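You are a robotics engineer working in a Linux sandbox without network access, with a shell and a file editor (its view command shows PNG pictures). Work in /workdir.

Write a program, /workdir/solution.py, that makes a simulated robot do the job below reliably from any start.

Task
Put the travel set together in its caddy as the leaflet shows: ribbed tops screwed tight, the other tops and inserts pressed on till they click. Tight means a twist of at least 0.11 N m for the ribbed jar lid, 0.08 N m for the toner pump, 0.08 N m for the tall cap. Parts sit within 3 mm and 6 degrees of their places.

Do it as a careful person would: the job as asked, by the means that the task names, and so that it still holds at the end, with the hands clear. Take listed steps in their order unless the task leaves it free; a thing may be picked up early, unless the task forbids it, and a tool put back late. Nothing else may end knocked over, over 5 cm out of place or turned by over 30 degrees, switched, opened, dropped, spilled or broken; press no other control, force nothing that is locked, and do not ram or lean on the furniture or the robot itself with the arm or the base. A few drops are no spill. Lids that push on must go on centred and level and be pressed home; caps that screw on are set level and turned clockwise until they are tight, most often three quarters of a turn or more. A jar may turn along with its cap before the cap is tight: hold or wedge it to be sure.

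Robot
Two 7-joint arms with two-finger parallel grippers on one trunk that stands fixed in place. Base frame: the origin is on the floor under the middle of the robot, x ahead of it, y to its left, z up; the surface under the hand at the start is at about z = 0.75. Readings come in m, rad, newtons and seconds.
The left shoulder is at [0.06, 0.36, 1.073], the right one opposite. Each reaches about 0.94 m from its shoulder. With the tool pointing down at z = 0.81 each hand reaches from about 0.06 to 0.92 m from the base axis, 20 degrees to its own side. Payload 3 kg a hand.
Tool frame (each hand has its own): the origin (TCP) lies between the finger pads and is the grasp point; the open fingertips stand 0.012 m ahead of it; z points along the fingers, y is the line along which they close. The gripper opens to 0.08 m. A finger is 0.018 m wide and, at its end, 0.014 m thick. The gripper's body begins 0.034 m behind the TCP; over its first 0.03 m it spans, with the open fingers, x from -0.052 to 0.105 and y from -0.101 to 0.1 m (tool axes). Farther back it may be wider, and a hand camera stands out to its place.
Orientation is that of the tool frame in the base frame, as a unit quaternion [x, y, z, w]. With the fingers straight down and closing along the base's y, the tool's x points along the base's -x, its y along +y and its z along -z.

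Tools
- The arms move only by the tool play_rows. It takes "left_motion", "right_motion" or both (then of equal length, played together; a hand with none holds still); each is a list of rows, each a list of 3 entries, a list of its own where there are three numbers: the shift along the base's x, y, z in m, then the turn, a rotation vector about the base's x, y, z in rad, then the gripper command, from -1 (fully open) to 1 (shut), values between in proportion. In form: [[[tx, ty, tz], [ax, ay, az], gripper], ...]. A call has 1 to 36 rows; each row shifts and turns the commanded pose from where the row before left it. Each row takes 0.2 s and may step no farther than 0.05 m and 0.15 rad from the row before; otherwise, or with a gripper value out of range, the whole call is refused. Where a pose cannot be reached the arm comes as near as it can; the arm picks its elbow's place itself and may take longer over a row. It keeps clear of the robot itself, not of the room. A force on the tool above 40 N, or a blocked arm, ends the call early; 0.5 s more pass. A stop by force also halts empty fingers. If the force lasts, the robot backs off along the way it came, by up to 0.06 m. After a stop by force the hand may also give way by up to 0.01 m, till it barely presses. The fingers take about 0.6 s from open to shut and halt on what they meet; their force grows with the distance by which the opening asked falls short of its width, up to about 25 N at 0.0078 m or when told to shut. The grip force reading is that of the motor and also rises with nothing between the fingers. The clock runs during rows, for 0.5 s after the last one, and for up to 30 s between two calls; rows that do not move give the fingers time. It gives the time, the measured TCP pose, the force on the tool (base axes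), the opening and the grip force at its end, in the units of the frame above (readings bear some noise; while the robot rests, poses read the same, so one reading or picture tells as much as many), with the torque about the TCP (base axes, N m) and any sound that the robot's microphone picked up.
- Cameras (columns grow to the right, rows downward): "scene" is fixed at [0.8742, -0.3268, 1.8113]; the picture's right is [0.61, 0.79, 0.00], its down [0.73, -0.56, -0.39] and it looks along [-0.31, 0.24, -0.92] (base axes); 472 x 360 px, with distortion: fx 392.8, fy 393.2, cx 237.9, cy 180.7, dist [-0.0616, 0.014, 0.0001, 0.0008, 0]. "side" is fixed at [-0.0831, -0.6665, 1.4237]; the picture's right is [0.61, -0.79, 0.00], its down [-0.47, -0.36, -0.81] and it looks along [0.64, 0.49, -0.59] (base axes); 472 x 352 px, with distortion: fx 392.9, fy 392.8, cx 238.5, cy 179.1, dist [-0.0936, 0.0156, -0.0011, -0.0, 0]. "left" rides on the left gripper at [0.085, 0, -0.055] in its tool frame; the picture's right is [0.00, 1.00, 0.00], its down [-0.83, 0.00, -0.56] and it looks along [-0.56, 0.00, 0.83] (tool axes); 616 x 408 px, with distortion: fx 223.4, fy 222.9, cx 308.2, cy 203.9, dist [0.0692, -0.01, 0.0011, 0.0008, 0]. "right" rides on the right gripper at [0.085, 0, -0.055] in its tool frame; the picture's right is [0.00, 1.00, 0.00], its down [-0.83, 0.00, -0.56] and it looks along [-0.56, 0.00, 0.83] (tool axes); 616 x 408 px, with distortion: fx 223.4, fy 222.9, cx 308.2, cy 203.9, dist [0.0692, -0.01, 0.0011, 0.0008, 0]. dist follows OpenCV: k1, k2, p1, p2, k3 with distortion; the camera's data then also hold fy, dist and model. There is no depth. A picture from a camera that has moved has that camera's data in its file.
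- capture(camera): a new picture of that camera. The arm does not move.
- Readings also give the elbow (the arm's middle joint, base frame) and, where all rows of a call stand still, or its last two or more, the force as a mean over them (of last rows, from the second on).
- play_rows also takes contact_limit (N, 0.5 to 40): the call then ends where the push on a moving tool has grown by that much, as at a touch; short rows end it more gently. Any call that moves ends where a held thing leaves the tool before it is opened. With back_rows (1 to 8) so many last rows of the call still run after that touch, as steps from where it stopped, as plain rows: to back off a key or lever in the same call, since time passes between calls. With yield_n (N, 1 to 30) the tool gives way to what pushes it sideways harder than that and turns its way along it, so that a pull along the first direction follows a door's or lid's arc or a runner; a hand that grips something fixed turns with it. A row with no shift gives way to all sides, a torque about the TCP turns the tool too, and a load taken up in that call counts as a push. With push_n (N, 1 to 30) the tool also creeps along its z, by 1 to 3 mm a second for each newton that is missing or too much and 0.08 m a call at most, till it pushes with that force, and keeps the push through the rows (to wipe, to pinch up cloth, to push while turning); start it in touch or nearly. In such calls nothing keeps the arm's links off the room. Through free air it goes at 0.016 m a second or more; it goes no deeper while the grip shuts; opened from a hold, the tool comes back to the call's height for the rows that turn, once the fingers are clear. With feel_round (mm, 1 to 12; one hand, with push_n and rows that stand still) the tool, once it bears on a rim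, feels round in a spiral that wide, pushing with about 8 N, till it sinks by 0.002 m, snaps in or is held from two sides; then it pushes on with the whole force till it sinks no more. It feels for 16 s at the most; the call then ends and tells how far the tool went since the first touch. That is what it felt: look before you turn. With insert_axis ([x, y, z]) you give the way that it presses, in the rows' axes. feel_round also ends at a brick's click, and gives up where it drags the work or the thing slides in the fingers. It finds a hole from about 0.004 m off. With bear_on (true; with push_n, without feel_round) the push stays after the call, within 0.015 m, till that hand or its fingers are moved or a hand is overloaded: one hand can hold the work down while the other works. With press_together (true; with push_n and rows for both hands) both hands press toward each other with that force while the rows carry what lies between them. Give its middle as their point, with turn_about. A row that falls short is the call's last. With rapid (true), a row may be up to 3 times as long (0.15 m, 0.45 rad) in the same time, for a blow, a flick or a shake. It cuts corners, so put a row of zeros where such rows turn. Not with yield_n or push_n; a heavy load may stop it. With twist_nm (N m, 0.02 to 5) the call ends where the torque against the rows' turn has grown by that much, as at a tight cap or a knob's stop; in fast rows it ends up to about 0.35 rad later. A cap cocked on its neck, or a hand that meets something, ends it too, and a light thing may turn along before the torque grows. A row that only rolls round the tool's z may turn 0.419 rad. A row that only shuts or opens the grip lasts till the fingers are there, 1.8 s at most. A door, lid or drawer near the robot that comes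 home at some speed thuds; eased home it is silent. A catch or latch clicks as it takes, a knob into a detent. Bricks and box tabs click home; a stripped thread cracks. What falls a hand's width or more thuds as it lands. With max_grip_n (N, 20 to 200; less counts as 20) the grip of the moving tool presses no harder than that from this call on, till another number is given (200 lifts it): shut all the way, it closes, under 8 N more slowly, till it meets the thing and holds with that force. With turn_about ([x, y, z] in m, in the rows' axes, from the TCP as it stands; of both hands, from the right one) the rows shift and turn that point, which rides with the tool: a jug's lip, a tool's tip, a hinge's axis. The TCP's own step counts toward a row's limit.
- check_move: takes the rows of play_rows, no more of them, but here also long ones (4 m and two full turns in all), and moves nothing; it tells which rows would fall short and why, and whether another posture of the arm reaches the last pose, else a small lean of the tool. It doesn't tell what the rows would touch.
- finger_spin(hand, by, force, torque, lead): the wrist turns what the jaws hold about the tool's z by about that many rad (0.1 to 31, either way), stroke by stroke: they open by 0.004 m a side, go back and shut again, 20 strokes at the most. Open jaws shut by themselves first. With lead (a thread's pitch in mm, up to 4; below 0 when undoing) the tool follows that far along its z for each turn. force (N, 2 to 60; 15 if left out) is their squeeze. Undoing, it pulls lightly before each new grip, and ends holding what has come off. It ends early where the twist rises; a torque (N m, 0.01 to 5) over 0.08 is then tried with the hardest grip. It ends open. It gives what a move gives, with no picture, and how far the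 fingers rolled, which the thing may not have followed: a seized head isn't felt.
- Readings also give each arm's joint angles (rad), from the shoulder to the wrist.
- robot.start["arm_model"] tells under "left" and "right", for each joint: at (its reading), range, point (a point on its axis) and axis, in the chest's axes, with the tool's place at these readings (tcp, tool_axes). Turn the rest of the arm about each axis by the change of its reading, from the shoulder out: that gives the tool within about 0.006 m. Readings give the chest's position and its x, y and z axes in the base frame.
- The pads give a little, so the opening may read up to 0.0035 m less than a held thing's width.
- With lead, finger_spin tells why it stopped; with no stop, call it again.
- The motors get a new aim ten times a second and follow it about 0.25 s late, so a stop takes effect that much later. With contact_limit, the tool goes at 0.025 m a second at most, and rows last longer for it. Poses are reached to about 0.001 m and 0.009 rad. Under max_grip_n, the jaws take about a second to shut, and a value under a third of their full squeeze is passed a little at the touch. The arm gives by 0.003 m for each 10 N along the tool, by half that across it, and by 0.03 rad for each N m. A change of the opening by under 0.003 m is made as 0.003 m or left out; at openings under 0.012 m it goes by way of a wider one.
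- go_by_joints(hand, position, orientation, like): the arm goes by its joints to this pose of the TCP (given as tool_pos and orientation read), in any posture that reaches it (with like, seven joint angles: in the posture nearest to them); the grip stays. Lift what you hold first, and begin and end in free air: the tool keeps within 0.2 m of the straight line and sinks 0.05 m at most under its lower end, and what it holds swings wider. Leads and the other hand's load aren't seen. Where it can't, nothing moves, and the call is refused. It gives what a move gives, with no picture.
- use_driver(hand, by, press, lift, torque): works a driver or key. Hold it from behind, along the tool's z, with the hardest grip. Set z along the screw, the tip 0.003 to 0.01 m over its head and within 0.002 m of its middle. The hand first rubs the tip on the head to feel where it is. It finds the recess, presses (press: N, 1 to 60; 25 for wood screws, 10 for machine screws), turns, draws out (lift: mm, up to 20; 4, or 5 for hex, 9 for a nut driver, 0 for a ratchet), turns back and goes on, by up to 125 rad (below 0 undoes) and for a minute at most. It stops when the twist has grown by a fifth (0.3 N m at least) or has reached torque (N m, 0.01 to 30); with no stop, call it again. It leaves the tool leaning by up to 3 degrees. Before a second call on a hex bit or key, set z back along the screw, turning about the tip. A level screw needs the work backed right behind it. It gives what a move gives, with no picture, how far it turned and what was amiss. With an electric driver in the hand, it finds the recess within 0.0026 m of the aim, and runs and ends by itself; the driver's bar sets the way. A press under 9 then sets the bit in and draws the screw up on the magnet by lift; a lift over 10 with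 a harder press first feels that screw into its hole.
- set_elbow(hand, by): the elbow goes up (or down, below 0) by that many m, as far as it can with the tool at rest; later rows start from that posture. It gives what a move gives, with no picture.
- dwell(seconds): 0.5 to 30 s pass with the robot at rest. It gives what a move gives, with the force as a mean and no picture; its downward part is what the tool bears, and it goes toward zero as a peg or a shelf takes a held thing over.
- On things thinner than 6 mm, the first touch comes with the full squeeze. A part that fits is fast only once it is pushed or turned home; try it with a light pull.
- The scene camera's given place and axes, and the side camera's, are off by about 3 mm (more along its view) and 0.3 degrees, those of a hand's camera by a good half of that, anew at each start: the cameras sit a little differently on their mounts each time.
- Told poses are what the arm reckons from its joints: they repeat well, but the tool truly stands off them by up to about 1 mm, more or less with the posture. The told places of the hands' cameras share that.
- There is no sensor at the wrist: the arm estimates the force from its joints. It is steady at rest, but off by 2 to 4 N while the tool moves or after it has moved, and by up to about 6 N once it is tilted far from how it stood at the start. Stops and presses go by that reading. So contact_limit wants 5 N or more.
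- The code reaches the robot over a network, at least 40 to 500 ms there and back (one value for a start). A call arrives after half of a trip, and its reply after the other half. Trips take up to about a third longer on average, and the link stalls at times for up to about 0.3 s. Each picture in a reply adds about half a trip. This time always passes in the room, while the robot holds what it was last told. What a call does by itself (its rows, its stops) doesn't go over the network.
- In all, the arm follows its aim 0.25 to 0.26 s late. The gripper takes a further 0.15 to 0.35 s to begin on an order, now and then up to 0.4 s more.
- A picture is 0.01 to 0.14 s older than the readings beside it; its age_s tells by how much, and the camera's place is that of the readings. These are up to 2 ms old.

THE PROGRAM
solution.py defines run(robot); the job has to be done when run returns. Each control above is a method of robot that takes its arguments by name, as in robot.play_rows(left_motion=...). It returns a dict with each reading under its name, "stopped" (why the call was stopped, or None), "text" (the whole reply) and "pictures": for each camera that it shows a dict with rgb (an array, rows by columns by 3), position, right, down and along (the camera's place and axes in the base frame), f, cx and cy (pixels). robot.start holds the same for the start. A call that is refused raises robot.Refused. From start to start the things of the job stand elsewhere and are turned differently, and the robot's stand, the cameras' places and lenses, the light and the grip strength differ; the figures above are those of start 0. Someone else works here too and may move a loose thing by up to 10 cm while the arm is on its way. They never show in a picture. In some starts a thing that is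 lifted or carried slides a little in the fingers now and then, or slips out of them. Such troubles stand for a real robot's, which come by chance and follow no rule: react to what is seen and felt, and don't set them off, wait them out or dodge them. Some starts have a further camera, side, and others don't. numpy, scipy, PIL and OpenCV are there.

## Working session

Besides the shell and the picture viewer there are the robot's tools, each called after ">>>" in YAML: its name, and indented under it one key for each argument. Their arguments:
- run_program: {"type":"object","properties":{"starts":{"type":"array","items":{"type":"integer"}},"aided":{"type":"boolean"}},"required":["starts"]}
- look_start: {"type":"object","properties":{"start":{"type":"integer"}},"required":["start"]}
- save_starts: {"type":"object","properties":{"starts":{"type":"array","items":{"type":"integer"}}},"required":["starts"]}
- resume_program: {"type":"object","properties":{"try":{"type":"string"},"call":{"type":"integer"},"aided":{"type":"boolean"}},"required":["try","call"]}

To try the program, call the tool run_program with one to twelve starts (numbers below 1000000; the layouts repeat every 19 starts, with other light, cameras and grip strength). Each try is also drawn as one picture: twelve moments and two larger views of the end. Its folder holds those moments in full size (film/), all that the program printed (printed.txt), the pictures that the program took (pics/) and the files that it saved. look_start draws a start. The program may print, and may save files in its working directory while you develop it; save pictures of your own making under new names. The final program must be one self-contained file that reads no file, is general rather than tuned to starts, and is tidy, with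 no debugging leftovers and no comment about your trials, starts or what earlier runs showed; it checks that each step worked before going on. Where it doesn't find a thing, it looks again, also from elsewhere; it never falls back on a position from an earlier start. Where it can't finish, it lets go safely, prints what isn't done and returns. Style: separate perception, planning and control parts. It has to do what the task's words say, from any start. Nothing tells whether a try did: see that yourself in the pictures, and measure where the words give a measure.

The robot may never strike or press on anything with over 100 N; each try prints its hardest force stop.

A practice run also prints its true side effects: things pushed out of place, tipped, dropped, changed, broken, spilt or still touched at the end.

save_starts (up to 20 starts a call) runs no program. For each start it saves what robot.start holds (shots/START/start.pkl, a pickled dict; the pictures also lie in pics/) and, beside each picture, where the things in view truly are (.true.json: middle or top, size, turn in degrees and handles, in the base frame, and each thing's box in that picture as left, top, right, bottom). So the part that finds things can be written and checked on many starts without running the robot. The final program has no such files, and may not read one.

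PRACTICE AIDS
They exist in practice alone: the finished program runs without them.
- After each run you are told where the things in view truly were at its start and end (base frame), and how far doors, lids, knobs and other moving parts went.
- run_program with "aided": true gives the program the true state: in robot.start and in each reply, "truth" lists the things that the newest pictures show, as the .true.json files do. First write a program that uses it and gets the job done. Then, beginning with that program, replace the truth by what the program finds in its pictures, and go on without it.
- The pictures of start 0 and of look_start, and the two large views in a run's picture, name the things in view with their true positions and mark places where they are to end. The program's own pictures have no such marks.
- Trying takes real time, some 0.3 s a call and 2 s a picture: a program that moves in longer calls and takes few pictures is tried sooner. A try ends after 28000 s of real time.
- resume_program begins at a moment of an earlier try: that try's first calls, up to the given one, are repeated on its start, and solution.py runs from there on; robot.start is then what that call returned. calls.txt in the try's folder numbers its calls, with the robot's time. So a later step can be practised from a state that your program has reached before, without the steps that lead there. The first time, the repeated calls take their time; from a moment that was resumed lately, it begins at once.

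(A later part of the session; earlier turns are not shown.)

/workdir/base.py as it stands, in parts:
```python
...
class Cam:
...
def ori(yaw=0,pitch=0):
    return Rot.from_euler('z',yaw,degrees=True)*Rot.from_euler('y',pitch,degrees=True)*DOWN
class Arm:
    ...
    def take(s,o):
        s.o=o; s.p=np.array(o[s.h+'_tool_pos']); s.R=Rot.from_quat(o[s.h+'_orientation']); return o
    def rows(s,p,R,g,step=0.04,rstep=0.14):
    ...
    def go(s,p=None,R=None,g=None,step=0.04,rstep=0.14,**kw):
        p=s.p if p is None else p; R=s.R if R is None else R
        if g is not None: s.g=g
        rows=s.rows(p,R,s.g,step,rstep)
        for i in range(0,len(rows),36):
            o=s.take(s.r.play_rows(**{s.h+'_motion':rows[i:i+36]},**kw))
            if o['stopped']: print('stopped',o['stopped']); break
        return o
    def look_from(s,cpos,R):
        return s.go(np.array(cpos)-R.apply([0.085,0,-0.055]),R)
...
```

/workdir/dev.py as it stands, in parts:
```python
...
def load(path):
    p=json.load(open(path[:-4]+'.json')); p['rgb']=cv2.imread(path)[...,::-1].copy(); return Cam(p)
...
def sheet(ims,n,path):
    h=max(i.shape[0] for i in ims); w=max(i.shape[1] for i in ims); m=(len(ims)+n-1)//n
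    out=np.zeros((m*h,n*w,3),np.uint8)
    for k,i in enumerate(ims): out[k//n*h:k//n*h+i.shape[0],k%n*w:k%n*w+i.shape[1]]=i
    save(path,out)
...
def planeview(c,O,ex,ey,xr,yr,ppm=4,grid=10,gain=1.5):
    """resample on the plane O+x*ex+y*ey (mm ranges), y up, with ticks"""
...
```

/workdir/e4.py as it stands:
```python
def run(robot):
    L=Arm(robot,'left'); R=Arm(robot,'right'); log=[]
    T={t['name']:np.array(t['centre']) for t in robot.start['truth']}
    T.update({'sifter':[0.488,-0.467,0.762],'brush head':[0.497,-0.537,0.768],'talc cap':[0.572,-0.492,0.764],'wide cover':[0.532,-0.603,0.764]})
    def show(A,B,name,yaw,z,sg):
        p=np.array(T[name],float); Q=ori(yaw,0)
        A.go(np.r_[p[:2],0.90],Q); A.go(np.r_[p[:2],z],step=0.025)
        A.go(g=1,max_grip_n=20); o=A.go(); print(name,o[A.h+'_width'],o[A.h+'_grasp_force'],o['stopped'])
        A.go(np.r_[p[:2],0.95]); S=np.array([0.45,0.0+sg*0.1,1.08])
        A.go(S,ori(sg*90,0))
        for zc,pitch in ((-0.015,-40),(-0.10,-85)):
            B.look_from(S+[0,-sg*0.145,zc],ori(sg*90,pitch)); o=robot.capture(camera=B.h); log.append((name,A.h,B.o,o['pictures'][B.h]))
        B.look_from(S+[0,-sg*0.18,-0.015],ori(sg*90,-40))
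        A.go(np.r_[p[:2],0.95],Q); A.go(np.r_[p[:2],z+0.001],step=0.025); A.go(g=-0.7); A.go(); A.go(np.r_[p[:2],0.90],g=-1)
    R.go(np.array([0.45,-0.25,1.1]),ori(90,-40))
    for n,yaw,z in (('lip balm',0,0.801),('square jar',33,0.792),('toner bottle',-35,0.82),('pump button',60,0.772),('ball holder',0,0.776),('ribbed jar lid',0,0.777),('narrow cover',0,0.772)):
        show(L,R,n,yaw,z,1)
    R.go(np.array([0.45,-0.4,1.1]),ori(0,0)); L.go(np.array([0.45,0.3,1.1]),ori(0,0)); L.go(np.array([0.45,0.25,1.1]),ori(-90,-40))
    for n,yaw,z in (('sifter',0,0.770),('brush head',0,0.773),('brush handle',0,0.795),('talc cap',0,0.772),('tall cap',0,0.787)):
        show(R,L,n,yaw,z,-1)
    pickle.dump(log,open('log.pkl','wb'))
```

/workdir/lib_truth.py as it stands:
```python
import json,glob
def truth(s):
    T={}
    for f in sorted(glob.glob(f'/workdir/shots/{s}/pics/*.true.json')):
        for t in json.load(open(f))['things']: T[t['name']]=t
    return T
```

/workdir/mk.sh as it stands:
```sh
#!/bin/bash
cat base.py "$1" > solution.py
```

```bash
cd /workdir; python3 - <<'E'
s=open('e4.py').read()
s=s.replace("[0.488,-0.467,0.762]","[0.488,-0.463,0.762]").replace("[0.497,-0.537,0.768]","[0.494,-0.531,0.768]").replace("[0.572,-0.492,0.764]","[0.569,-0.486,0.764]")
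s=s.replace("def show(A,B,name,yaw,z,sg):","def show(A,B,name,yaw,z,sg,w):\n        g0=1-2*(w+16)/80")
s=s.replace("A.go(np.r_[p[:2],0.90],Q); A.go(np.r_[p[:2],z],step=0.025)","A.go(np.r_[p[:2],0.92],Q,g=g0); A.go(np.r_[p[:2],z],step=0.025)")
s=s.replace("A.go(g=-0.7); A.go(); A.go(np.r_[p[:2],0.90],g=-1)","A.go(g=g0); A.go(np.r_[p[:2],0.92])")
s=s.replace("for n,yaw,z in (('lip balm',0,0.801),('square jar',33,0.792),('toner bottle',-35,0.82),('pump button',60,0.772),('ball holder',0,0.776),('ribbed jar lid',0,0.777),('narrow cover',0,0.772)):\n        show(L,R,n,yaw,z,1)",
"for n,yaw,z,w in (('lip balm',0,0.792,20),('square jar',33,0.785,48),('toner bottle',-35,0.82,36),('pump button',111,0.772,18),('ball holder',-90,0.776,26),('ribbed jar lid',20,0.777,48),('narrow cover',0,0.772,27)):\n        show(L,R,n,yaw,z,1,w)")
s=s.replace("for n,yaw,z in (('sifter',0,0.770),('brush head',0,0.773),('brush handle',0,0.795),('talc cap',0,0.772),('tall cap',0,0.787)):\n        show(R,L,n,yaw,z,-1)",
"for n,yaw,z,w in (('sifter',0,0.771,33),('brush head',0,0.772,33),('brush handle',0,0.795,24),('talc cap',20,0.772,38),('tall cap',0,0.787,40)):\n        show(R,L,n,yaw,z,-1,w)")
s=s.replace("B.look_from(S+[0,-sg*0.145,zc],ori(sg*90,pitch))","B.look_from(S+[0,-sg*0.15,zc],ori(sg*90,pitch))").replace("((-0.015,-40),(-0.10,-85))","((-0.015,-35),(-0.10,-65))").replace("A.go(S,ori(sg*90,0))","A.go(S,ori(-sg*90,0))")
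s=s.replace("ori(sg*90,-40))","ori(sg*90,-35))").replace("sg*0.18","sg*0.2")
open('e4.py','w').write(s)
E
./mk.sh e4.py
```

```text
(no output)
```

>>> run_program:
  starts: [0]
  aided: true

```text
start 0: the program ran to its end; ended at 342 s after 184 calls; force stops 8, the hardest at 58 N; side effects: none; picture: runs/005_start0/film.png
truly, at the start (base frame, m): travel caddy middle [0.58, -0.167, 0.762], turned -92.0 degrees; square jar middle [0.566, -0.008, 0.776], turned -147.0 degrees; cream refill middle [0.573, 0.151, 0.779], turned 156.0 degrees; toner bottle middle [0.656, -0.01, 0.798], turned 145.0 degrees; lip balm middle [0.586, 0.09, 0.781], turned -67.0 degrees; roller bottle middle [0.461, 0.131, 0.788], turned -28.0 degrees; roller ball middle [0.608, -0.314, 0.766], turned -21.0 degrees; talc shaker middle [0.531, -0.339, 0.789], turned 40.0 degrees; brush handle middle [0.602, -0.412, 0.783], turned 142.0 degrees; ribbed jar lid middle [0.436, 0.009, 0.767], turned -159.0 degrees; toner pump middle [0.505, 0.216, 0.769], turned 147.0 degrees; pump button middle [0.439, 0.189, 0.763], turned 26.0 degrees; narrow cover middle [0.701, 0.3, 0.762], turned -89.0 degrees; balm cap middle [0.549, 0.272, 0.76], turned 1.0 degrees; ball holder middle [0.474, 0.074, 0.766], turned 3.0 degrees; tall cap middle [0.457, -0.315, 0.772], turned -173.0 degrees
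truly, at the end (base frame, m): travel caddy middle [0.58, -0.167, 0.762], turned -92.0 degrees; square jar middle [0.566, -0.008, 0.776], turned -147.0 degrees; cream refill middle [0.573, 0.151, 0.779], turned 156.0 degrees; toner bottle middle [0.656, -0.01, 0.798], turned 145.0 degrees; lip balm middle [0.569, 0.073, 0.766], turned -122.0 degrees; roller bottle middle [0.461, 0.131, 0.788], turned -28.0 degrees; roller ball middle [0.608, -0.314, 0.766], turned -21.0 degrees; talc shaker middle [0.531, -0.339, 0.789], turned 40.0 degrees; brush handle middle [0.601, -0.411, 0.783], turned 142.0 degrees; ribbed jar lid middle [0.436, 0.009, 0.767], turned -159.0 degrees; toner pump middle [0.503, 0.214, 0.769], turned -125.0 degrees; pump button middle [0.438, 0.188, 0.763], turned 47.0 degrees; narrow cover middle [0.7, 0.3, 0.762], turned -90.0 degrees; balm cap middle [0.549, 0.272, 0.76], turned 1.0 degrees; ball holder middle [0.474, 0.074, 0.766], turned 3.0 degrees; tall cap middle [0.458, -0.305, 0.768], turned -169.0 degrees
lip balm 0.019 17.7 None
stopped stopped in row 10 (right hand): the force on the tool passed its limit at 40 N (the readings are from after the stop) (hand on the other arm); the commanded pose is now the measured one
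stopped stopped in row 3 (left hand): the force on the tool passed its limit at 40 N (the readings are from after the stop); the commanded pose is now the measured one
square jar 0.0 19.6 None
stopped stopped in row 6 (right hand): the force on the tool passed its limit at 58 N (the readings are from after the stop) (hand on the other arm); the commanded pose is now the measured one
stopped stopped in row 4 (right hand): the force on the tool passed its limit at 40 N (the readings are from after the stop) (hand on the other arm); the commanded pose is now the measured one
toner bottle 0.0 16.6 None
stopped stopped in row 5 (right hand): the force on the tool passed its limit at 40 N (the readings are from after the stop); the commanded pose is now the measured one
pump button 0.0171 16.7 None
ball holder 0.0258 19.2 None
ribbed jar lid 0.0 0.1 None
stopped stopped in row 8 (left hand): the force on the tool passed its limit at 44 N (the readings are from after the stop) (hand on the other arm); the commanded pose is now the measured one
stopped stopped in row 3 (left hand): the force on the tool passed its limit at 57 N (the readings are from after the stop) (hand on the other arm); the commanded pose is now the measured one
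stopped stopped in row 3 (right hand): the force on the tool passed its limit at 50 N (the readings are from after the stop) (hand on the other arm); the commanded pose is now the measured one
narrow cover 0.0266 18.8 None
sifter 0.0308 19.5 None
brush head 0.0304 19.7 None
brush handle 0.0236 19.9 None
talc cap 0.0369 20.0 None
tall cap 0.0353 17.8 None
```

```bash
cd /workdir; python3 - <<'E'
from dev import *
log=pickle.load(open('runs/005_start0/log.pkl','rb'))
ims=[]
for name,h,o,p in log:
    c=Cam(p); P=np.array(o[h+'_tool_pos']); sg=1 if h=='left' else -1
    if o[h+'_width']<0.005: continue
    print(name,np.round(c.pos-P,3),end='; ')
    im=planeview(c,P,[sg,0,0],[0,0,1],(-26,26),(-42,22),6,5,1.8); cv2.putText(im,name,(30,370),0,0.6,(255,255,255),1); ims.append(im)
sheet(ims,6,'tmp/a.png')
E
```

```text
lip balm [ 0.001 -0.163 -0.019]; lip balm [-0.003 -0.144 -0.1  ]; pump button [ 0.003 -0.164 -0.016]; pump button [-0.002 -0.142 -0.096]; ball holder [-0.    -0.163 -0.019]; ball holder [-0.001 -0.143 -0.098]; narrow cover [ 0.016 -0.174 -0.046]; narrow cover [ 0.    -0.148 -0.1  ]; sifter [-0.001  0.164 -0.017]; sifter [-0.004  0.145 -0.1  ]; brush head [ 0.001  0.164 -0.019]; brush head [-0.004  0.145 -0.098]; brush handle [ 0.001  0.164 -0.019]; brush handle [-0.005  0.144 -0.098]; talc cap [ 0.001  0.165 -0.018]; talc cap [-0.004  0.147 -0.098]; tall cap [ 0.     0.164 -0.019]; tall cap [-0.004  0.144 -0.097]; 
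```

View /workdir/tmp/a.png

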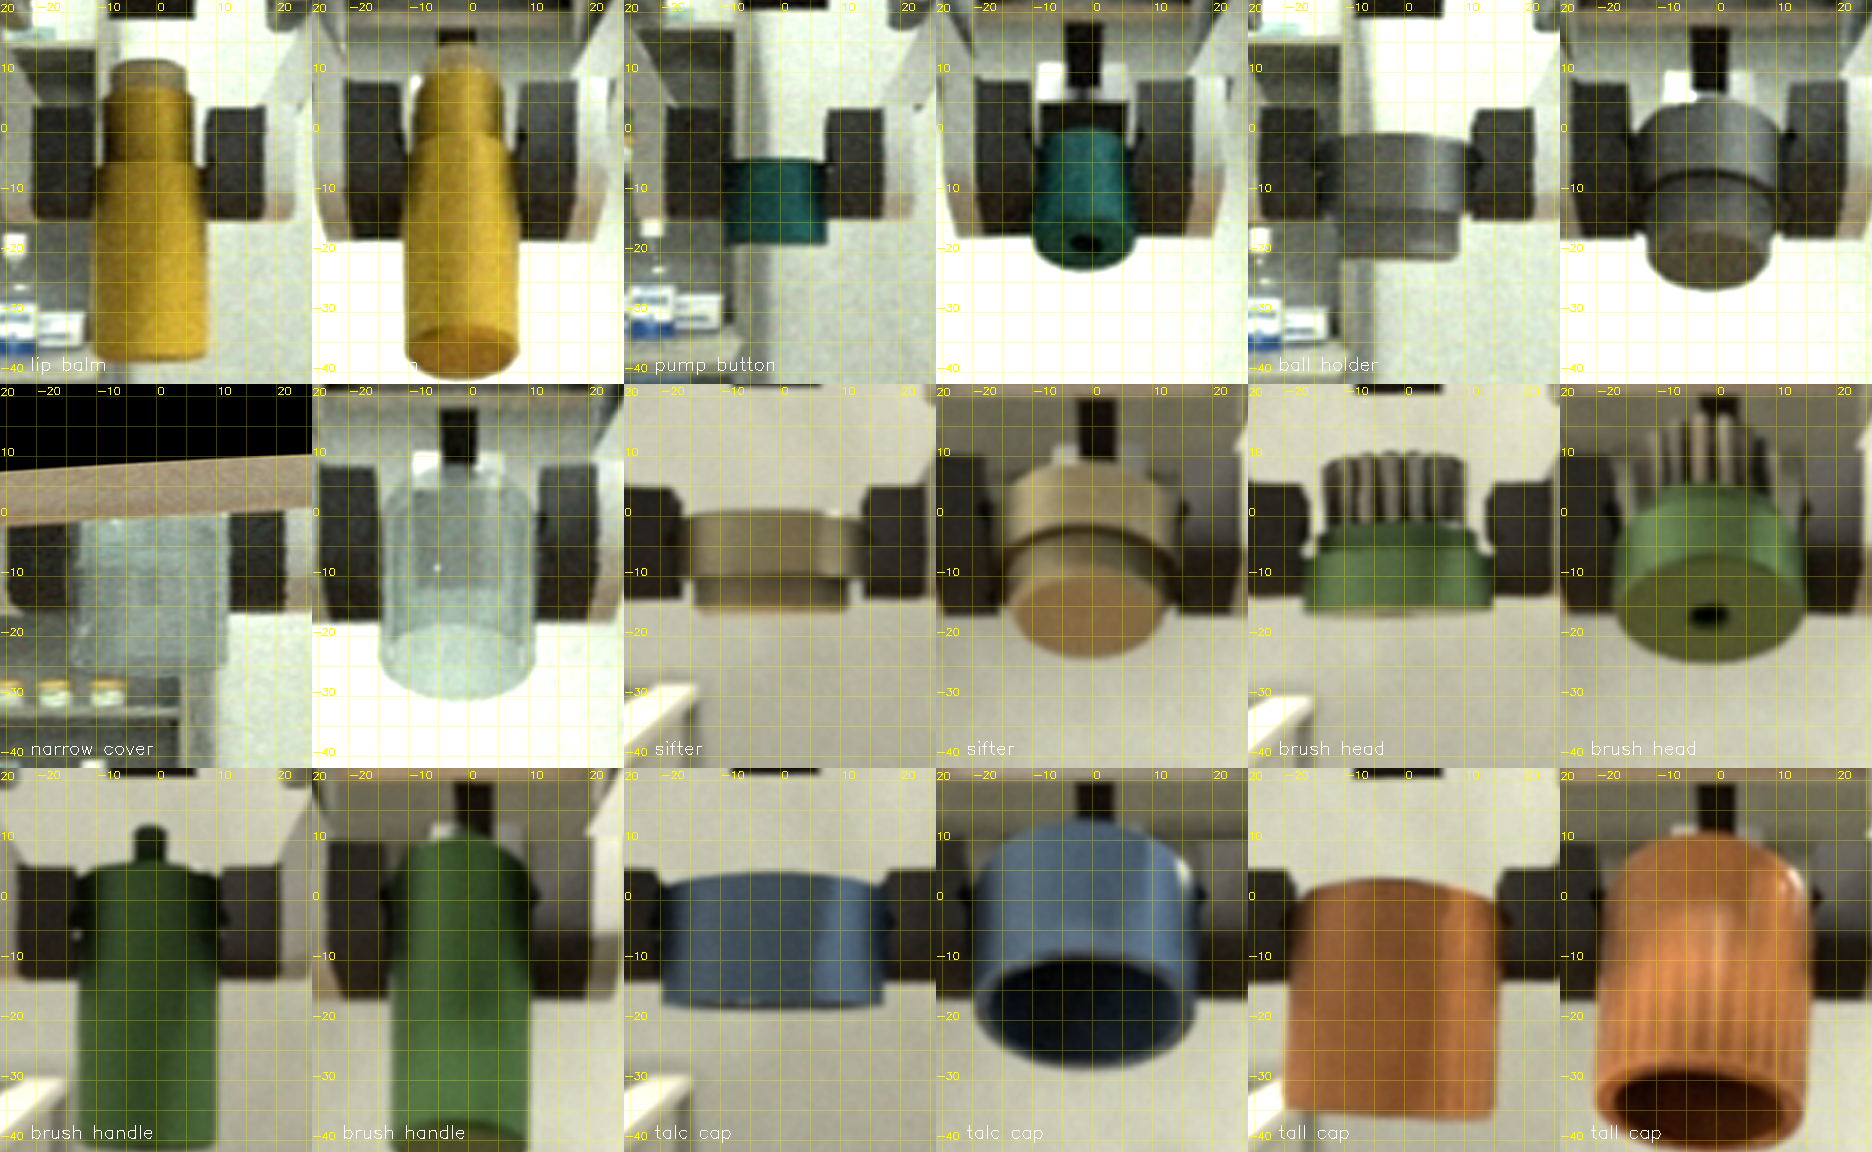

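```bash
cd /workdir
python3 - <<'E'
from dev import *
from lib_truth import truth
T=truth(0)
f=lambda r,n,h: load(f'runs/{r}/pics/{n:03d}_{h}.png')
L=[f('003_start0',n,'left') for n in (31,33,36,38,41)]; R=[f('003_start0',n,'right') for n in (46,48,50,53,55)]
def side(c,P,name,top=60,bot=-8):
    P=np.array(P); d=P-c.pos; d[2]=0; d/=np.linalg.norm(d); ex=np.array([d[1],-d[0],0])
    im=planeview(c,P,ex,[0,0,1],(-30,30),(top-75,top),5,5,1.8); cv2.putText(im,name,(30,365),0,0.6,(255,255,255),1); return im
def foot(n): return [*T[n]['centre'][:2],0.756]
tb=f('002_start0',13,'left'); tb2=f('002_start0',10,'left')
ims=[side(L[0],foot('square jar'),'jar',62),side(L[3],foot('square jar'),'jar',62),side(L[3],foot('toner bottle'),'toner',95),side(tb,foot('toner bottle'),'toner',110),side(L[1],foot('roller bottle'),'roller',90),side(L[1],foot('cream refill'),'refill',65),
 side(R[1],foot('talc shaker'),'talc',85),side(R[3],foot('talc shaker'),'talc',95),side(L[1],[0.635,0.215,0.756],'stand',72),side(L[1],foot('ribbed jar lid'),'lid',60),side(R[0],[0.532,-0.596,0.752],'cover',50),side(R[2],[0.532,-0.596,0.752],'cover',50)]
sheet(ims,6,'tmp/a.png')
a=np.array([np.cos(np.radians(147-180-0)),np.sin(np.radians(147-180)),0])
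P=np.array(T['toner pump']['centre'])
A=planeview(L[2],P,a,np.cross([0,0,1],a),(-55,55),(-22,22),6,5,1.8); B=planeview(L[3],P,a,np.cross([0,0,1],a),(-55,55),(-22,22),6,5,1.8)
y=np.radians(-92); ex=np.array([np.cos(y),np.sin(y),0])
C=planeview(R[4],[0.58,-0.167,0.774],ex,np.cross([0,0,1],ex),(-112,112),(-75,75),4,10,1.5)
sheet([np.vstack([A,B]),C],2,'tmp/b.png')
E
```

```text
(no output)
```

View /workdir/tmp/a.png

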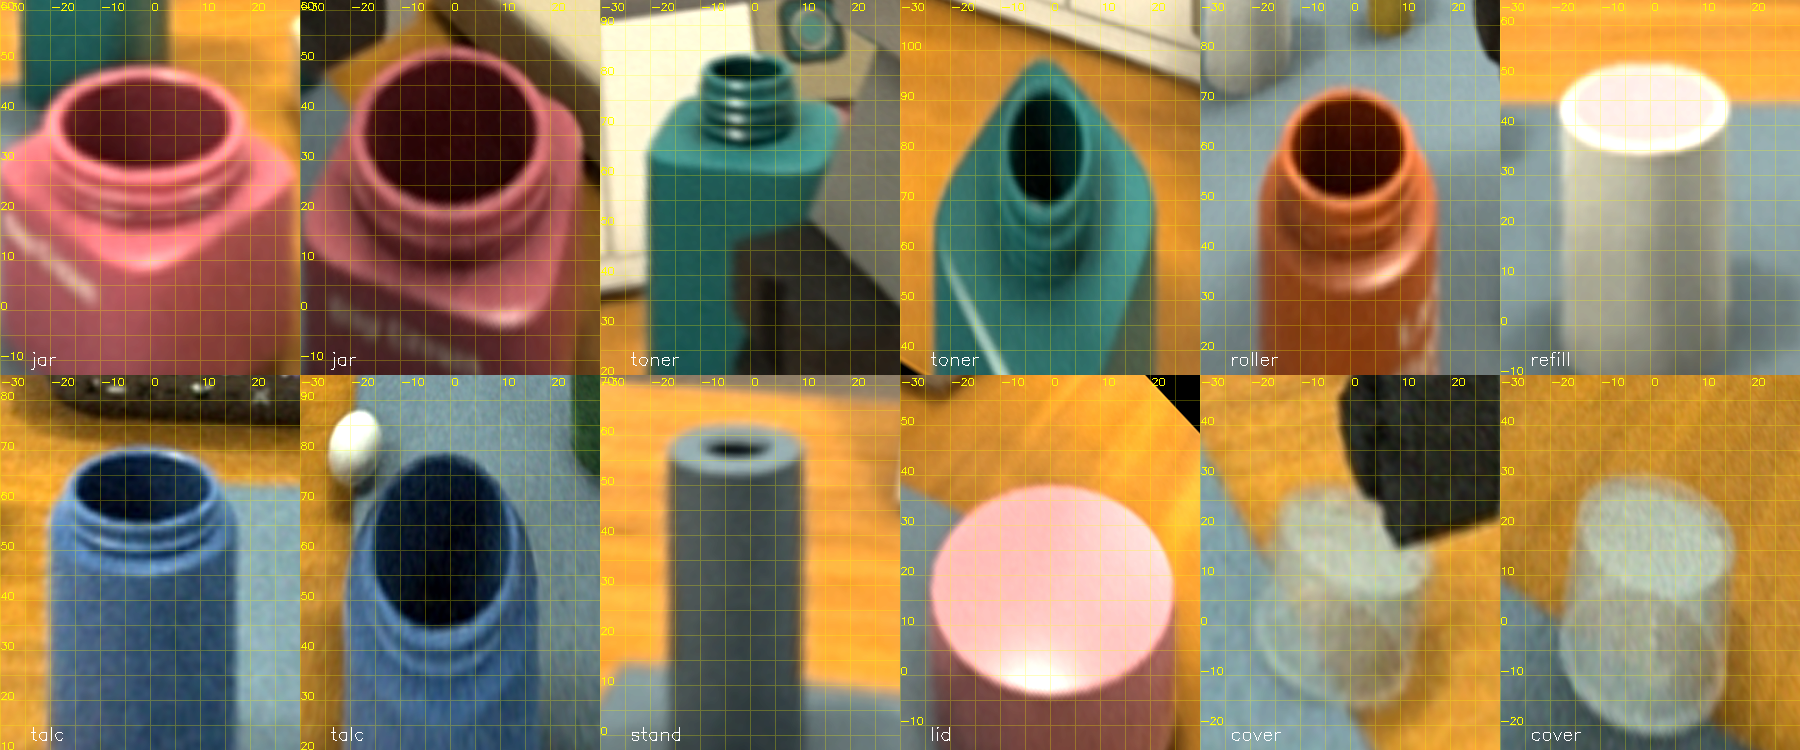

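View /workdir/tmp/b.png

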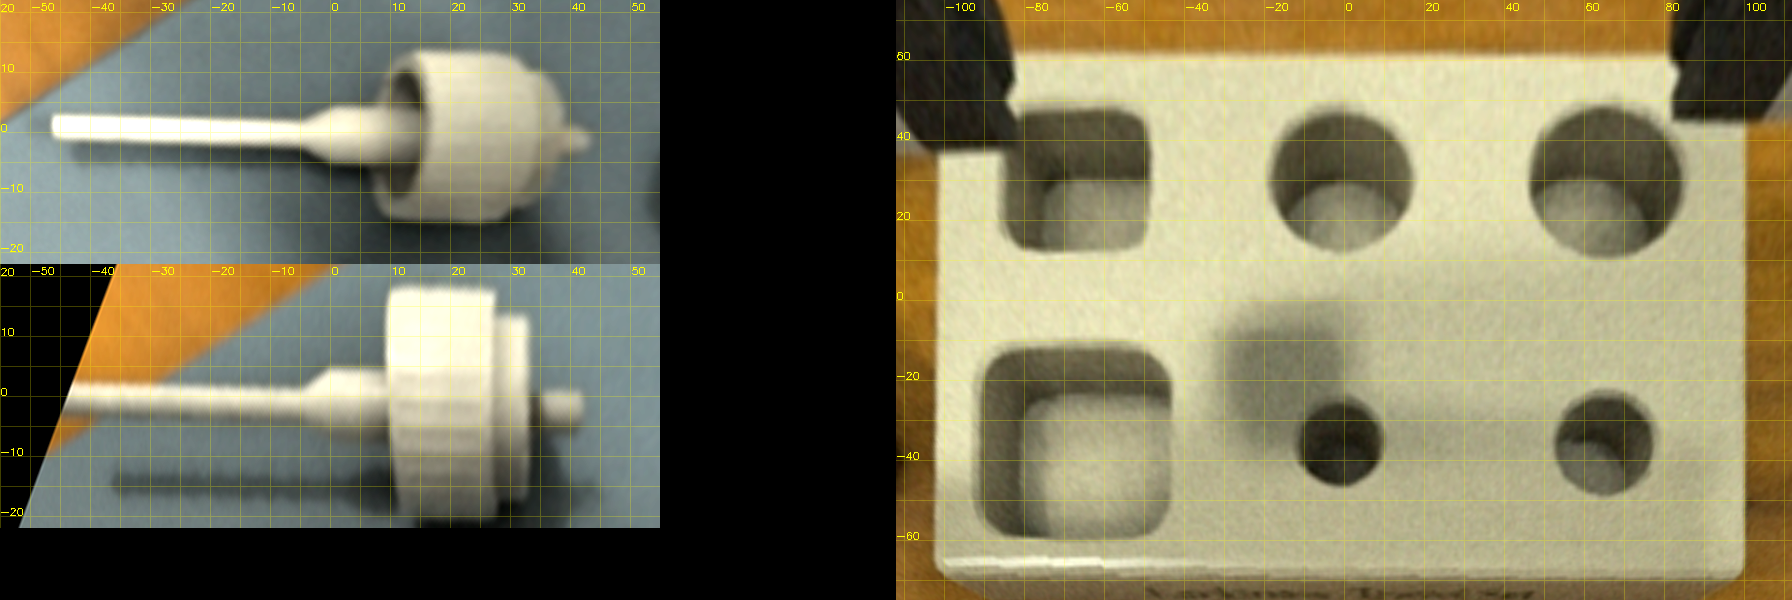

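```bash
cd /workdir; python3 - <<'E'
from dev import *
ims=[]
for s,h in ((0,'left'),(0,'right'),(4,'left'),(13,'right')):
    fs=sorted(glob.glob(f'runs/004_start{s}/pics/*_{h}.png'))
    m=np.mean([load(f).rgb for f in fs],0)
    m=(255*(m/160).clip(0,1)**0.6).astype(np.uint8)
    ims.append(cv2.resize(m[250:400,60:240],None,fx=4,fy=4,interpolation=cv2.INTER_CUBIC))
sheet(ims,2,'tmp/a.png')
E
```

```text
(no output)
```

View /workdir/tmp/a.png

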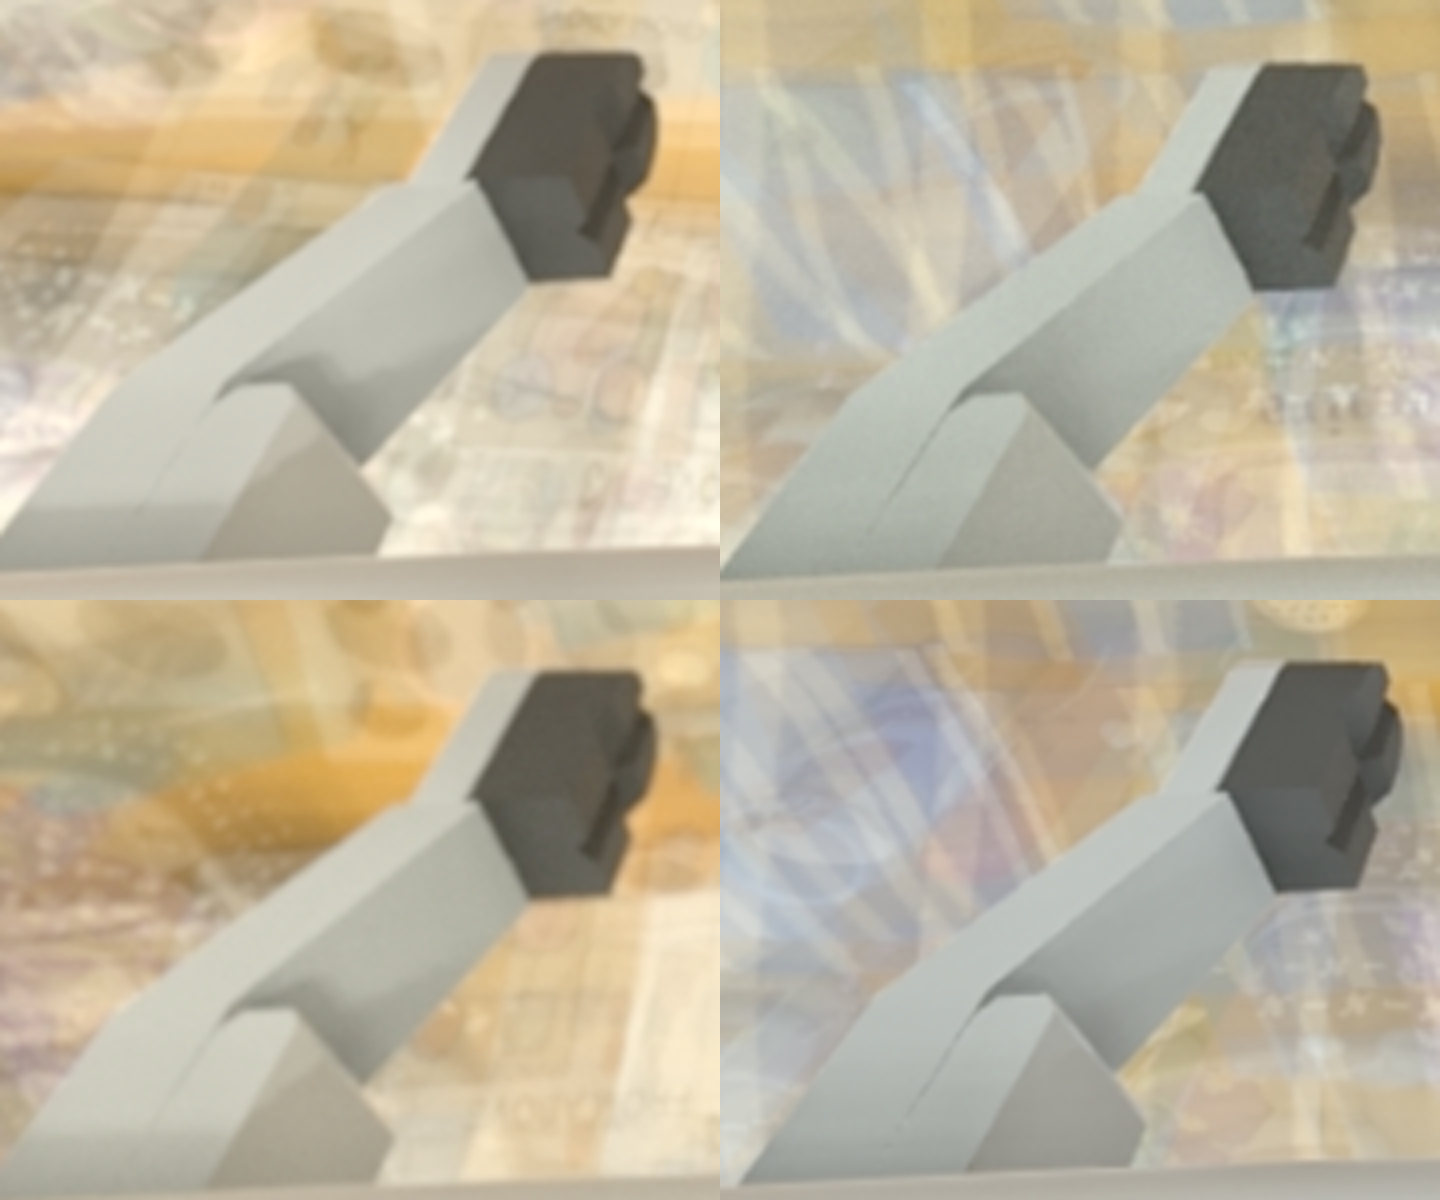

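```bash
cd /workdir; mkdir -p src; cat > src/a_geometry.py <<'E'
"""Puts the travel set together in its caddy.

The file has five parts: geometry, the models of the parts, perception, planning and control.
Poses are 4 x 4 matrices in the base frame. A part's origin is the middle of its foot and its z axis points to its top.
"""
import itertools
from dataclasses import dataclass, field

import cv2
import numpy as np
from scipy.spatial.transform import Rotation

cv2.setNumThreads(1)

# ======================================================================================================================
# Geometry
# ======================================================================================================================

MM = 1e-3
DEG = np.pi / 180
UP = np.array([0.0, 0.0, 1.0])
HANDS = ("left", "right")


def unit(v):
    v = np.asarray(v, float)
    return v / np.maximum(np.linalg.norm(v, axis=-1, keepdims=True), 1e-12)


def turn(rotvec):
    return Rotation.from_rotvec(rotvec).as_matrix()


def rotvec_of(R):
    return Rotation.from_matrix(R).as_rotvec()


def pose(R=None, p=(0, 0, 0)):
    T = np.eye(4)
    if R is not None:
        T[:3, :3] = R
    T[:3, 3] = p
    return T


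def inverse(T):
    return pose(T[:3, :3].T, -T[:3, :3].T @ T[:3, 3])


def apply(T, points):
    return np.asarray(points, float) @ T[:3, :3].T + T[:3, 3]


def shifted(T, by):
    return pose(T[:3, :3], T[:3, 3] + by)


def raised(T, by):
    return shifted(T, by * UP)


def turned_about(T, rotvec, pivot):
    R = turn(rotvec)
    return pose(R @ T[:3, :3], R @ (T[:3, 3] - pivot) + pivot)


def swing(a, b):
    """The smallest rotation vector that takes direction a to direction b."""
    axis = np.cross(a, b)
    if np.linalg.norm(axis) < 1e-9 and np.dot(a, b) < 0:
        return np.pi * unit(np.cross(a, [0.3, 0.5, 0.8]))
    return unit(axis) * np.arctan2(np.linalg.norm(axis), np.dot(a, b))


def angle_between(a, b):
    return float(np.arccos(np.clip(np.dot(unit(a), unit(b)), -1, 1)))


def heading(v):
    return float(np.arctan2(v[1], v[0]))


def level(angle):
    return np.array([np.cos(angle), np.sin(angle), 0.0])


def wrapped(angle, period=2 * np.pi):
    return (angle + period / 2) % period - period / 2


def pointing_down(yaw=0.0, lean=0.0):
    """Tool axes with the fingers down. At yaw 0 the camera looks away from the robot; lean lowers its gaze."""
    return turn(yaw * UP) @ turn([0, lean, 0]) @ np.diag([-1.0, 1.0, -1.0])


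def blend(A, B, t):
    """The pose a fraction t of the way from A to B."""
    return pose(turn(t * rotvec_of(B[:3, :3] @ A[:3, :3].T)) @ A[:3, :3], A[:3, 3] + t * (B[:3, 3] - A[:3, 3]))


def box_distance(points, low, high):
    """Signed distance of points to an axis-parallel box."""
    d = np.maximum(low - points, points - high)
    return np.linalg.norm(np.maximum(d, 0), axis=-1) + np.minimum(d.max(-1), 0)


E
cat > src/d1_kinematics.py <<'E'
class Kinematics:
    """Forward and inverse kinematics of one arm, for many postures at once."""

    REST = np.array([0.0, 0.2, 0.0, 2.0, 0.0, 1.0, -0.785])
    REST_PULL = np.array([0.3, 0.2, 1.0, 0.1, 0.3, 0.1, 0.05])

    def __init__(self, model, chest):
        self.at = np.array(model["at"])
        self.low, self.high = np.array(model["range"]).T
        self.points = apply(chest, model["point"])
        self.axes = unit(np.array(model["axis"]) @ chest[:3, :3].T)
        u, _, v = np.linalg.svd(np.array(model["tool_axes"]).T)
        self.tool = chest @ pose(u @ v, model["tcp"])
        self.skews = np.cross(np.eye(3)[None], self.axes[:, None])

    def forward(self, q):
        """For postures q (n x 7): points on the joints' axes, the axes, the tool's axes and its place."""
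        q = np.atleast_2d(q) - self.at
        R, t = np.tile(np.eye(3), (len(q), 1, 1)), np.zeros((len(q), 3))
        points, axes = [], []
        for j, K in enumerate(self.skews):
            points.append(R @ self.points[j] + t)
            axes.append(R @ self.axes[j])
            angle = q[:, j, None, None]
            R = R @ (np.eye(3) + np.sin(angle) * K + (1 - np.cos(angle)) * (K @ K))
            t = points[-1] - R @ self.points[j]
        return np.stack(points, 1), np.stack(axes, 1), R @ self.tool[:3, :3], R @ self.tool[:3, 3] + t

    def solve(self, goals, seeds, settle=True, rounds=40):
        """Postures near the seeds that reach the goals, and which of them do.

        With settle they also move toward a relaxed posture; without it they change as little as they can, as the
        arm's own controller does.
        """
        q = np.array(np.atleast_2d(seeds), float)
        goals = np.broadcast_to(goals, (len(q), 4, 4))
        for i in range(rounds + 1):
            points, axes, R, p = self.forward(q)
            error = np.c_[goals[:, :3, 3] - p, 0.3 * rotvec_of(goals[:, :3, :3] @ R.transpose(0, 2, 1))]
            size = np.linalg.norm(error, axis=1)
            settling = settle and i < rounds - 6
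            if i == rounds or (size.max() < 2e-4 and not settling):
                return q, size < 1e-3
            J = np.concatenate([np.cross(axes, p[:, None] - points), 0.3 * axes], 2).transpose(0, 2, 1)
            damping = (1e-5 + 0.02 * size[:, None, None]) * np.eye(6)
            solver = J.transpose(0, 2, 1) @ np.linalg.inv(J @ J.transpose(0, 2, 1) + damping)
            free = np.zeros_like(q)
            if settling:
                free = self.REST_PULL * (self.REST - q) * 0.4
                free += 1.5 * (np.maximum(self.low + 0.4 - q, 0) - np.maximum(q - self.high + 0.4, 0))
            step = free + (solver @ (error - (J @ free[..., None])[..., 0])[..., None])[..., 0]
            step /= np.maximum(1, np.abs(step).max(1, keepdims=True) / 0.5)
            q = np.clip(q + step, self.low, self.high)

    def slack(self, q):
        """How far each posture is from its nearest joint limit."""
        return np.minimum(q - self.low, self.high - q).min(-1)

    def postures(self, goal, current):
        """Distinct relaxed postures that reach the goal."""
        seeds = [current]
        for elbow, wrist in itertools.product((-1.0, 0.0, 1.0), (-2.6, -0.8, 1.0)):
            seeds.append([-elbow, -0.3 * abs(elbow), elbow, 2.2, 0.6 * elbow, 1.0, wrist])
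        q, reached = self.solve(goal, seeds)
        found = []
        for one in q[reached]:
            if all(np.abs(one - other).max() > 0.3 for other in found):
                found.append(one)
        return found


E
cat > mk.sh <<'E'
#!/bin/bash
cat "$@" > solution.py
E
cat > e5.py <<'E'

import pickle
def run(robot):
    o=robot.start; chest=pose(np.array(o['chest axes']).T,o['chest position'])
    K={h:Kinematics(o['arm_model'][h],chest) for h in HANDS}; log=[]
    st={'o':o}
    def tool(h): return pose(Rotation.from_quat(st['o'][h+'_orientation']).as_matrix(),st['o'][h+'_tool_pos'])
    def go(h,T):
        q0=np.array(st['o'][h+'_joint angles']); c=K[h].postures(T,q0)
        if not c: print('no ik',T[:3,3]); return False
        q=min(c,key=lambda q:np.abs(q-q0).max()+6*max(0,0.25-K[h].slack(q))+0.5*abs(q[2])); t=st['o']['time_s']
        try: st['o']=robot.go_by_joints(hand=h,position=T[:3,3].tolist(),orientation=Rotation.from_matrix(T[:3,:3]).as_quat().tolist(),like=q.tolist())
        except robot.Refused as e: print('refused',e); return False
        o=st['o']; log.append(('go',h,q0,q,T,t,o))
        if o['stopped']: print(o['stopped'])
        return True
    def cap(h,tag):
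        o=robot.capture(camera=h); p=o['pictures'][h]; log.append(('cap',h,tag,st['o'],p)); return p
    def cam(c,R): return pose(R,np.array(c)-R@[0.085,0,-0.055])
    def grip(h,g):
        st['o']=robot.play_rows(**{h+'_motion':[[[0,0,0],[0,0,0],g]]})
    Q=pointing_down(0,20*DEG); mats={}
    X,Y=np.meshgrid(np.arange(0.15,0.9,0.005),np.arange(-0.7,0.6,0.005),indexing='ij')
    for h,sg in zip(HANDS,(1,-1)):
        go(h,cam([0.38,-0.04+sg*0.28,1.17],Q)); p=cap(h,'over')
        R=np.array([p['right'],p['down'],p['along']]); Km=np.array([[p['f'],0,p['cx']],[0,p['fy'],p['cy']],[0,0,1]])
        uv=cv2.projectPoints((np.stack([X,Y,X*0+0.756],-1).reshape(-1,3)-p['position'])@R.T,np.zeros(3),np.zeros(3),Km,p['dist'])[0].reshape(X.shape+(2,)).astype(np.float32)
        im=np.log(cv2.remap(cv2.GaussianBlur(p['rgb'],(0,0),1),uv[...,0],uv[...,1],cv2.INTER_LINEAR).astype(np.float32)+2)
        br=im[...,2]-im[...,0]; s=cv2.blur(((br>0.08)&(br<0.8)).astype(np.float32),(54,48))*(Y*sg>0.0)
        i=np.unravel_index(s.argmax(),s.shape); mats[h]=np.array([X[i],Y[i],0.75])
    cad=np.array(o['truth'][0]['centre']); cad[2]=0.75
    go('right',pose(pointing_down(),[0.42,-0.58,1.06]))
    for h,sg in zip(HANDS,(1,-1)):
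        for dx,dy,z,yaw,lean in ((-0.10,0.13,0.24,-20,10),(0.07,0.10,0.25,0,30),(0.07,-0.10,0.25,0,30),(-0.10,-0.10,0.24,10,10),(-0.06,-0.26,0.24,0,15)):
            c=mats[h]+[dx,sg*dy,z]; c[0]=max(c[0],0.25)
            if go(h,cam(c,pointing_down(sg*yaw*DEG,lean*DEG))): cap(h,'survey')
        if o['truth'][0]['centre'][0]>0.45 and CALIB:
            for yaw in (-110,-40,30,100):
                if go(h,pose(pointing_down(yaw*DEG),cad+[-0.02,0,0.115])): cap(h,'calib')
            go(h,pose(pointing_down(0),cad+[0.0,0,0.2])); cap(h,'calib')
            for g in (0,0.7):
                grip(h,g); cap(h,'calib')
            grip(h,-1)
        go(h,pose(pointing_down(),[0.42,sg*0.58,1.06]))
    pickle.dump(log,open('log.pkl','wb'))
E
(cat e5.py; echo "CALIB=True") > tmp/e.py; ./mk.sh src/a_geometry.py src/d1_kinematics.py tmp/e.py
python3 - <<'E'
exec(open('/workdir/solution.py').read())
import time
o=pickle.load(open('shots/0/start.pkl','rb')); chest=pose(np.array(o['chest axes']).T,o['chest position'])
np.set_printoptions(precision=2,suppress=True)
for h in HANDS:
  K=Kinematics(o['arm_model'][h],chest); q0=np.array(o[h+'_joint angles']); print(K.forward(q0)[3],o[h+'_tool_pos'])
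  for p,yaw in (([0.25,0.17,0.77],0),([0.25,0.3,0.9],0),([0.26,0.3,0.77],2),([0.75,0.3,0.77],3)):
    p=np.array(p)*[1,1 if h=='left' else -1,1]; t=time.time(); c=K.postures(pose(pointing_down(yaw),p),q0); print(p,yaw,round(time.time()-t,3),[(q,round(K.slack(q),2)) for q in c])
E
```

```text
[[0.54 0.12 1.08]] [0.5361, 0.1234, 1.0771]
[0.25 0.17 0.77] 0 0.012 [(array([ 0.66,  0.21,  0.29,  3.03,  0.6 , -0.11,  0.35]), np.float64(0.01)), (array([-0.58, -0.89,  1.95,  2.9 ,  1.75,  0.83, -0.28]), np.float64(0.14))]
[0.25 0.3  0.9 ] 0 0.011 []
[0.26 0.3  0.77] 2 0.011 [(array([ 0.62,  0.24,  0.04,  2.9 ,  2.1 , -0.01,  0.56]), np.float64(0.14)), (array([-0.15,  0.23,  0.05,  2.91, -2.05,  0.01, -2.33]), np.float64(0.12))]
[0.75 0.3  0.77] 3 0.011 [(array([ 0.04,  0.86,  0.06,  1.58, -0.07,  0.7 , -3.16]), np.float64(0.49))]
[[ 0.49 -0.4   1.1 ]] [0.4849, -0.3983, 1.1005]
[ 0.25 -0.17  0.77] 0 0.011 [(array([ 0.66,  0.21,  0.29,  3.03,  0.6 , -0.1 ,  0.35]), np.float64(0.01)), (array([-0.58, -0.89,  1.95,  2.9 ,  1.75,  0.83, -0.28]), np.float64(0.14))]
[ 0.25 -0.3   0.9 ] 0 0.011 []
[ 0.26 -0.3   0.77] 2 0.01 [(array([-0.19,  0.23,  0.09,  2.92, -2.03,  0.02, -0.08]), np.float64(0.12)), (array([ 0.31,  0.3 ,  0.13,  2.76,  2.74, -0.1 ,  1.98]), np.float64(0.09))]
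[ 0.75 -0.3   0.77] 3 0.01 [(array([ 0.04,  0.86,  0.05,  1.58, -0.06,  0.7 , -2.88]), np.float64(0.77))]
```

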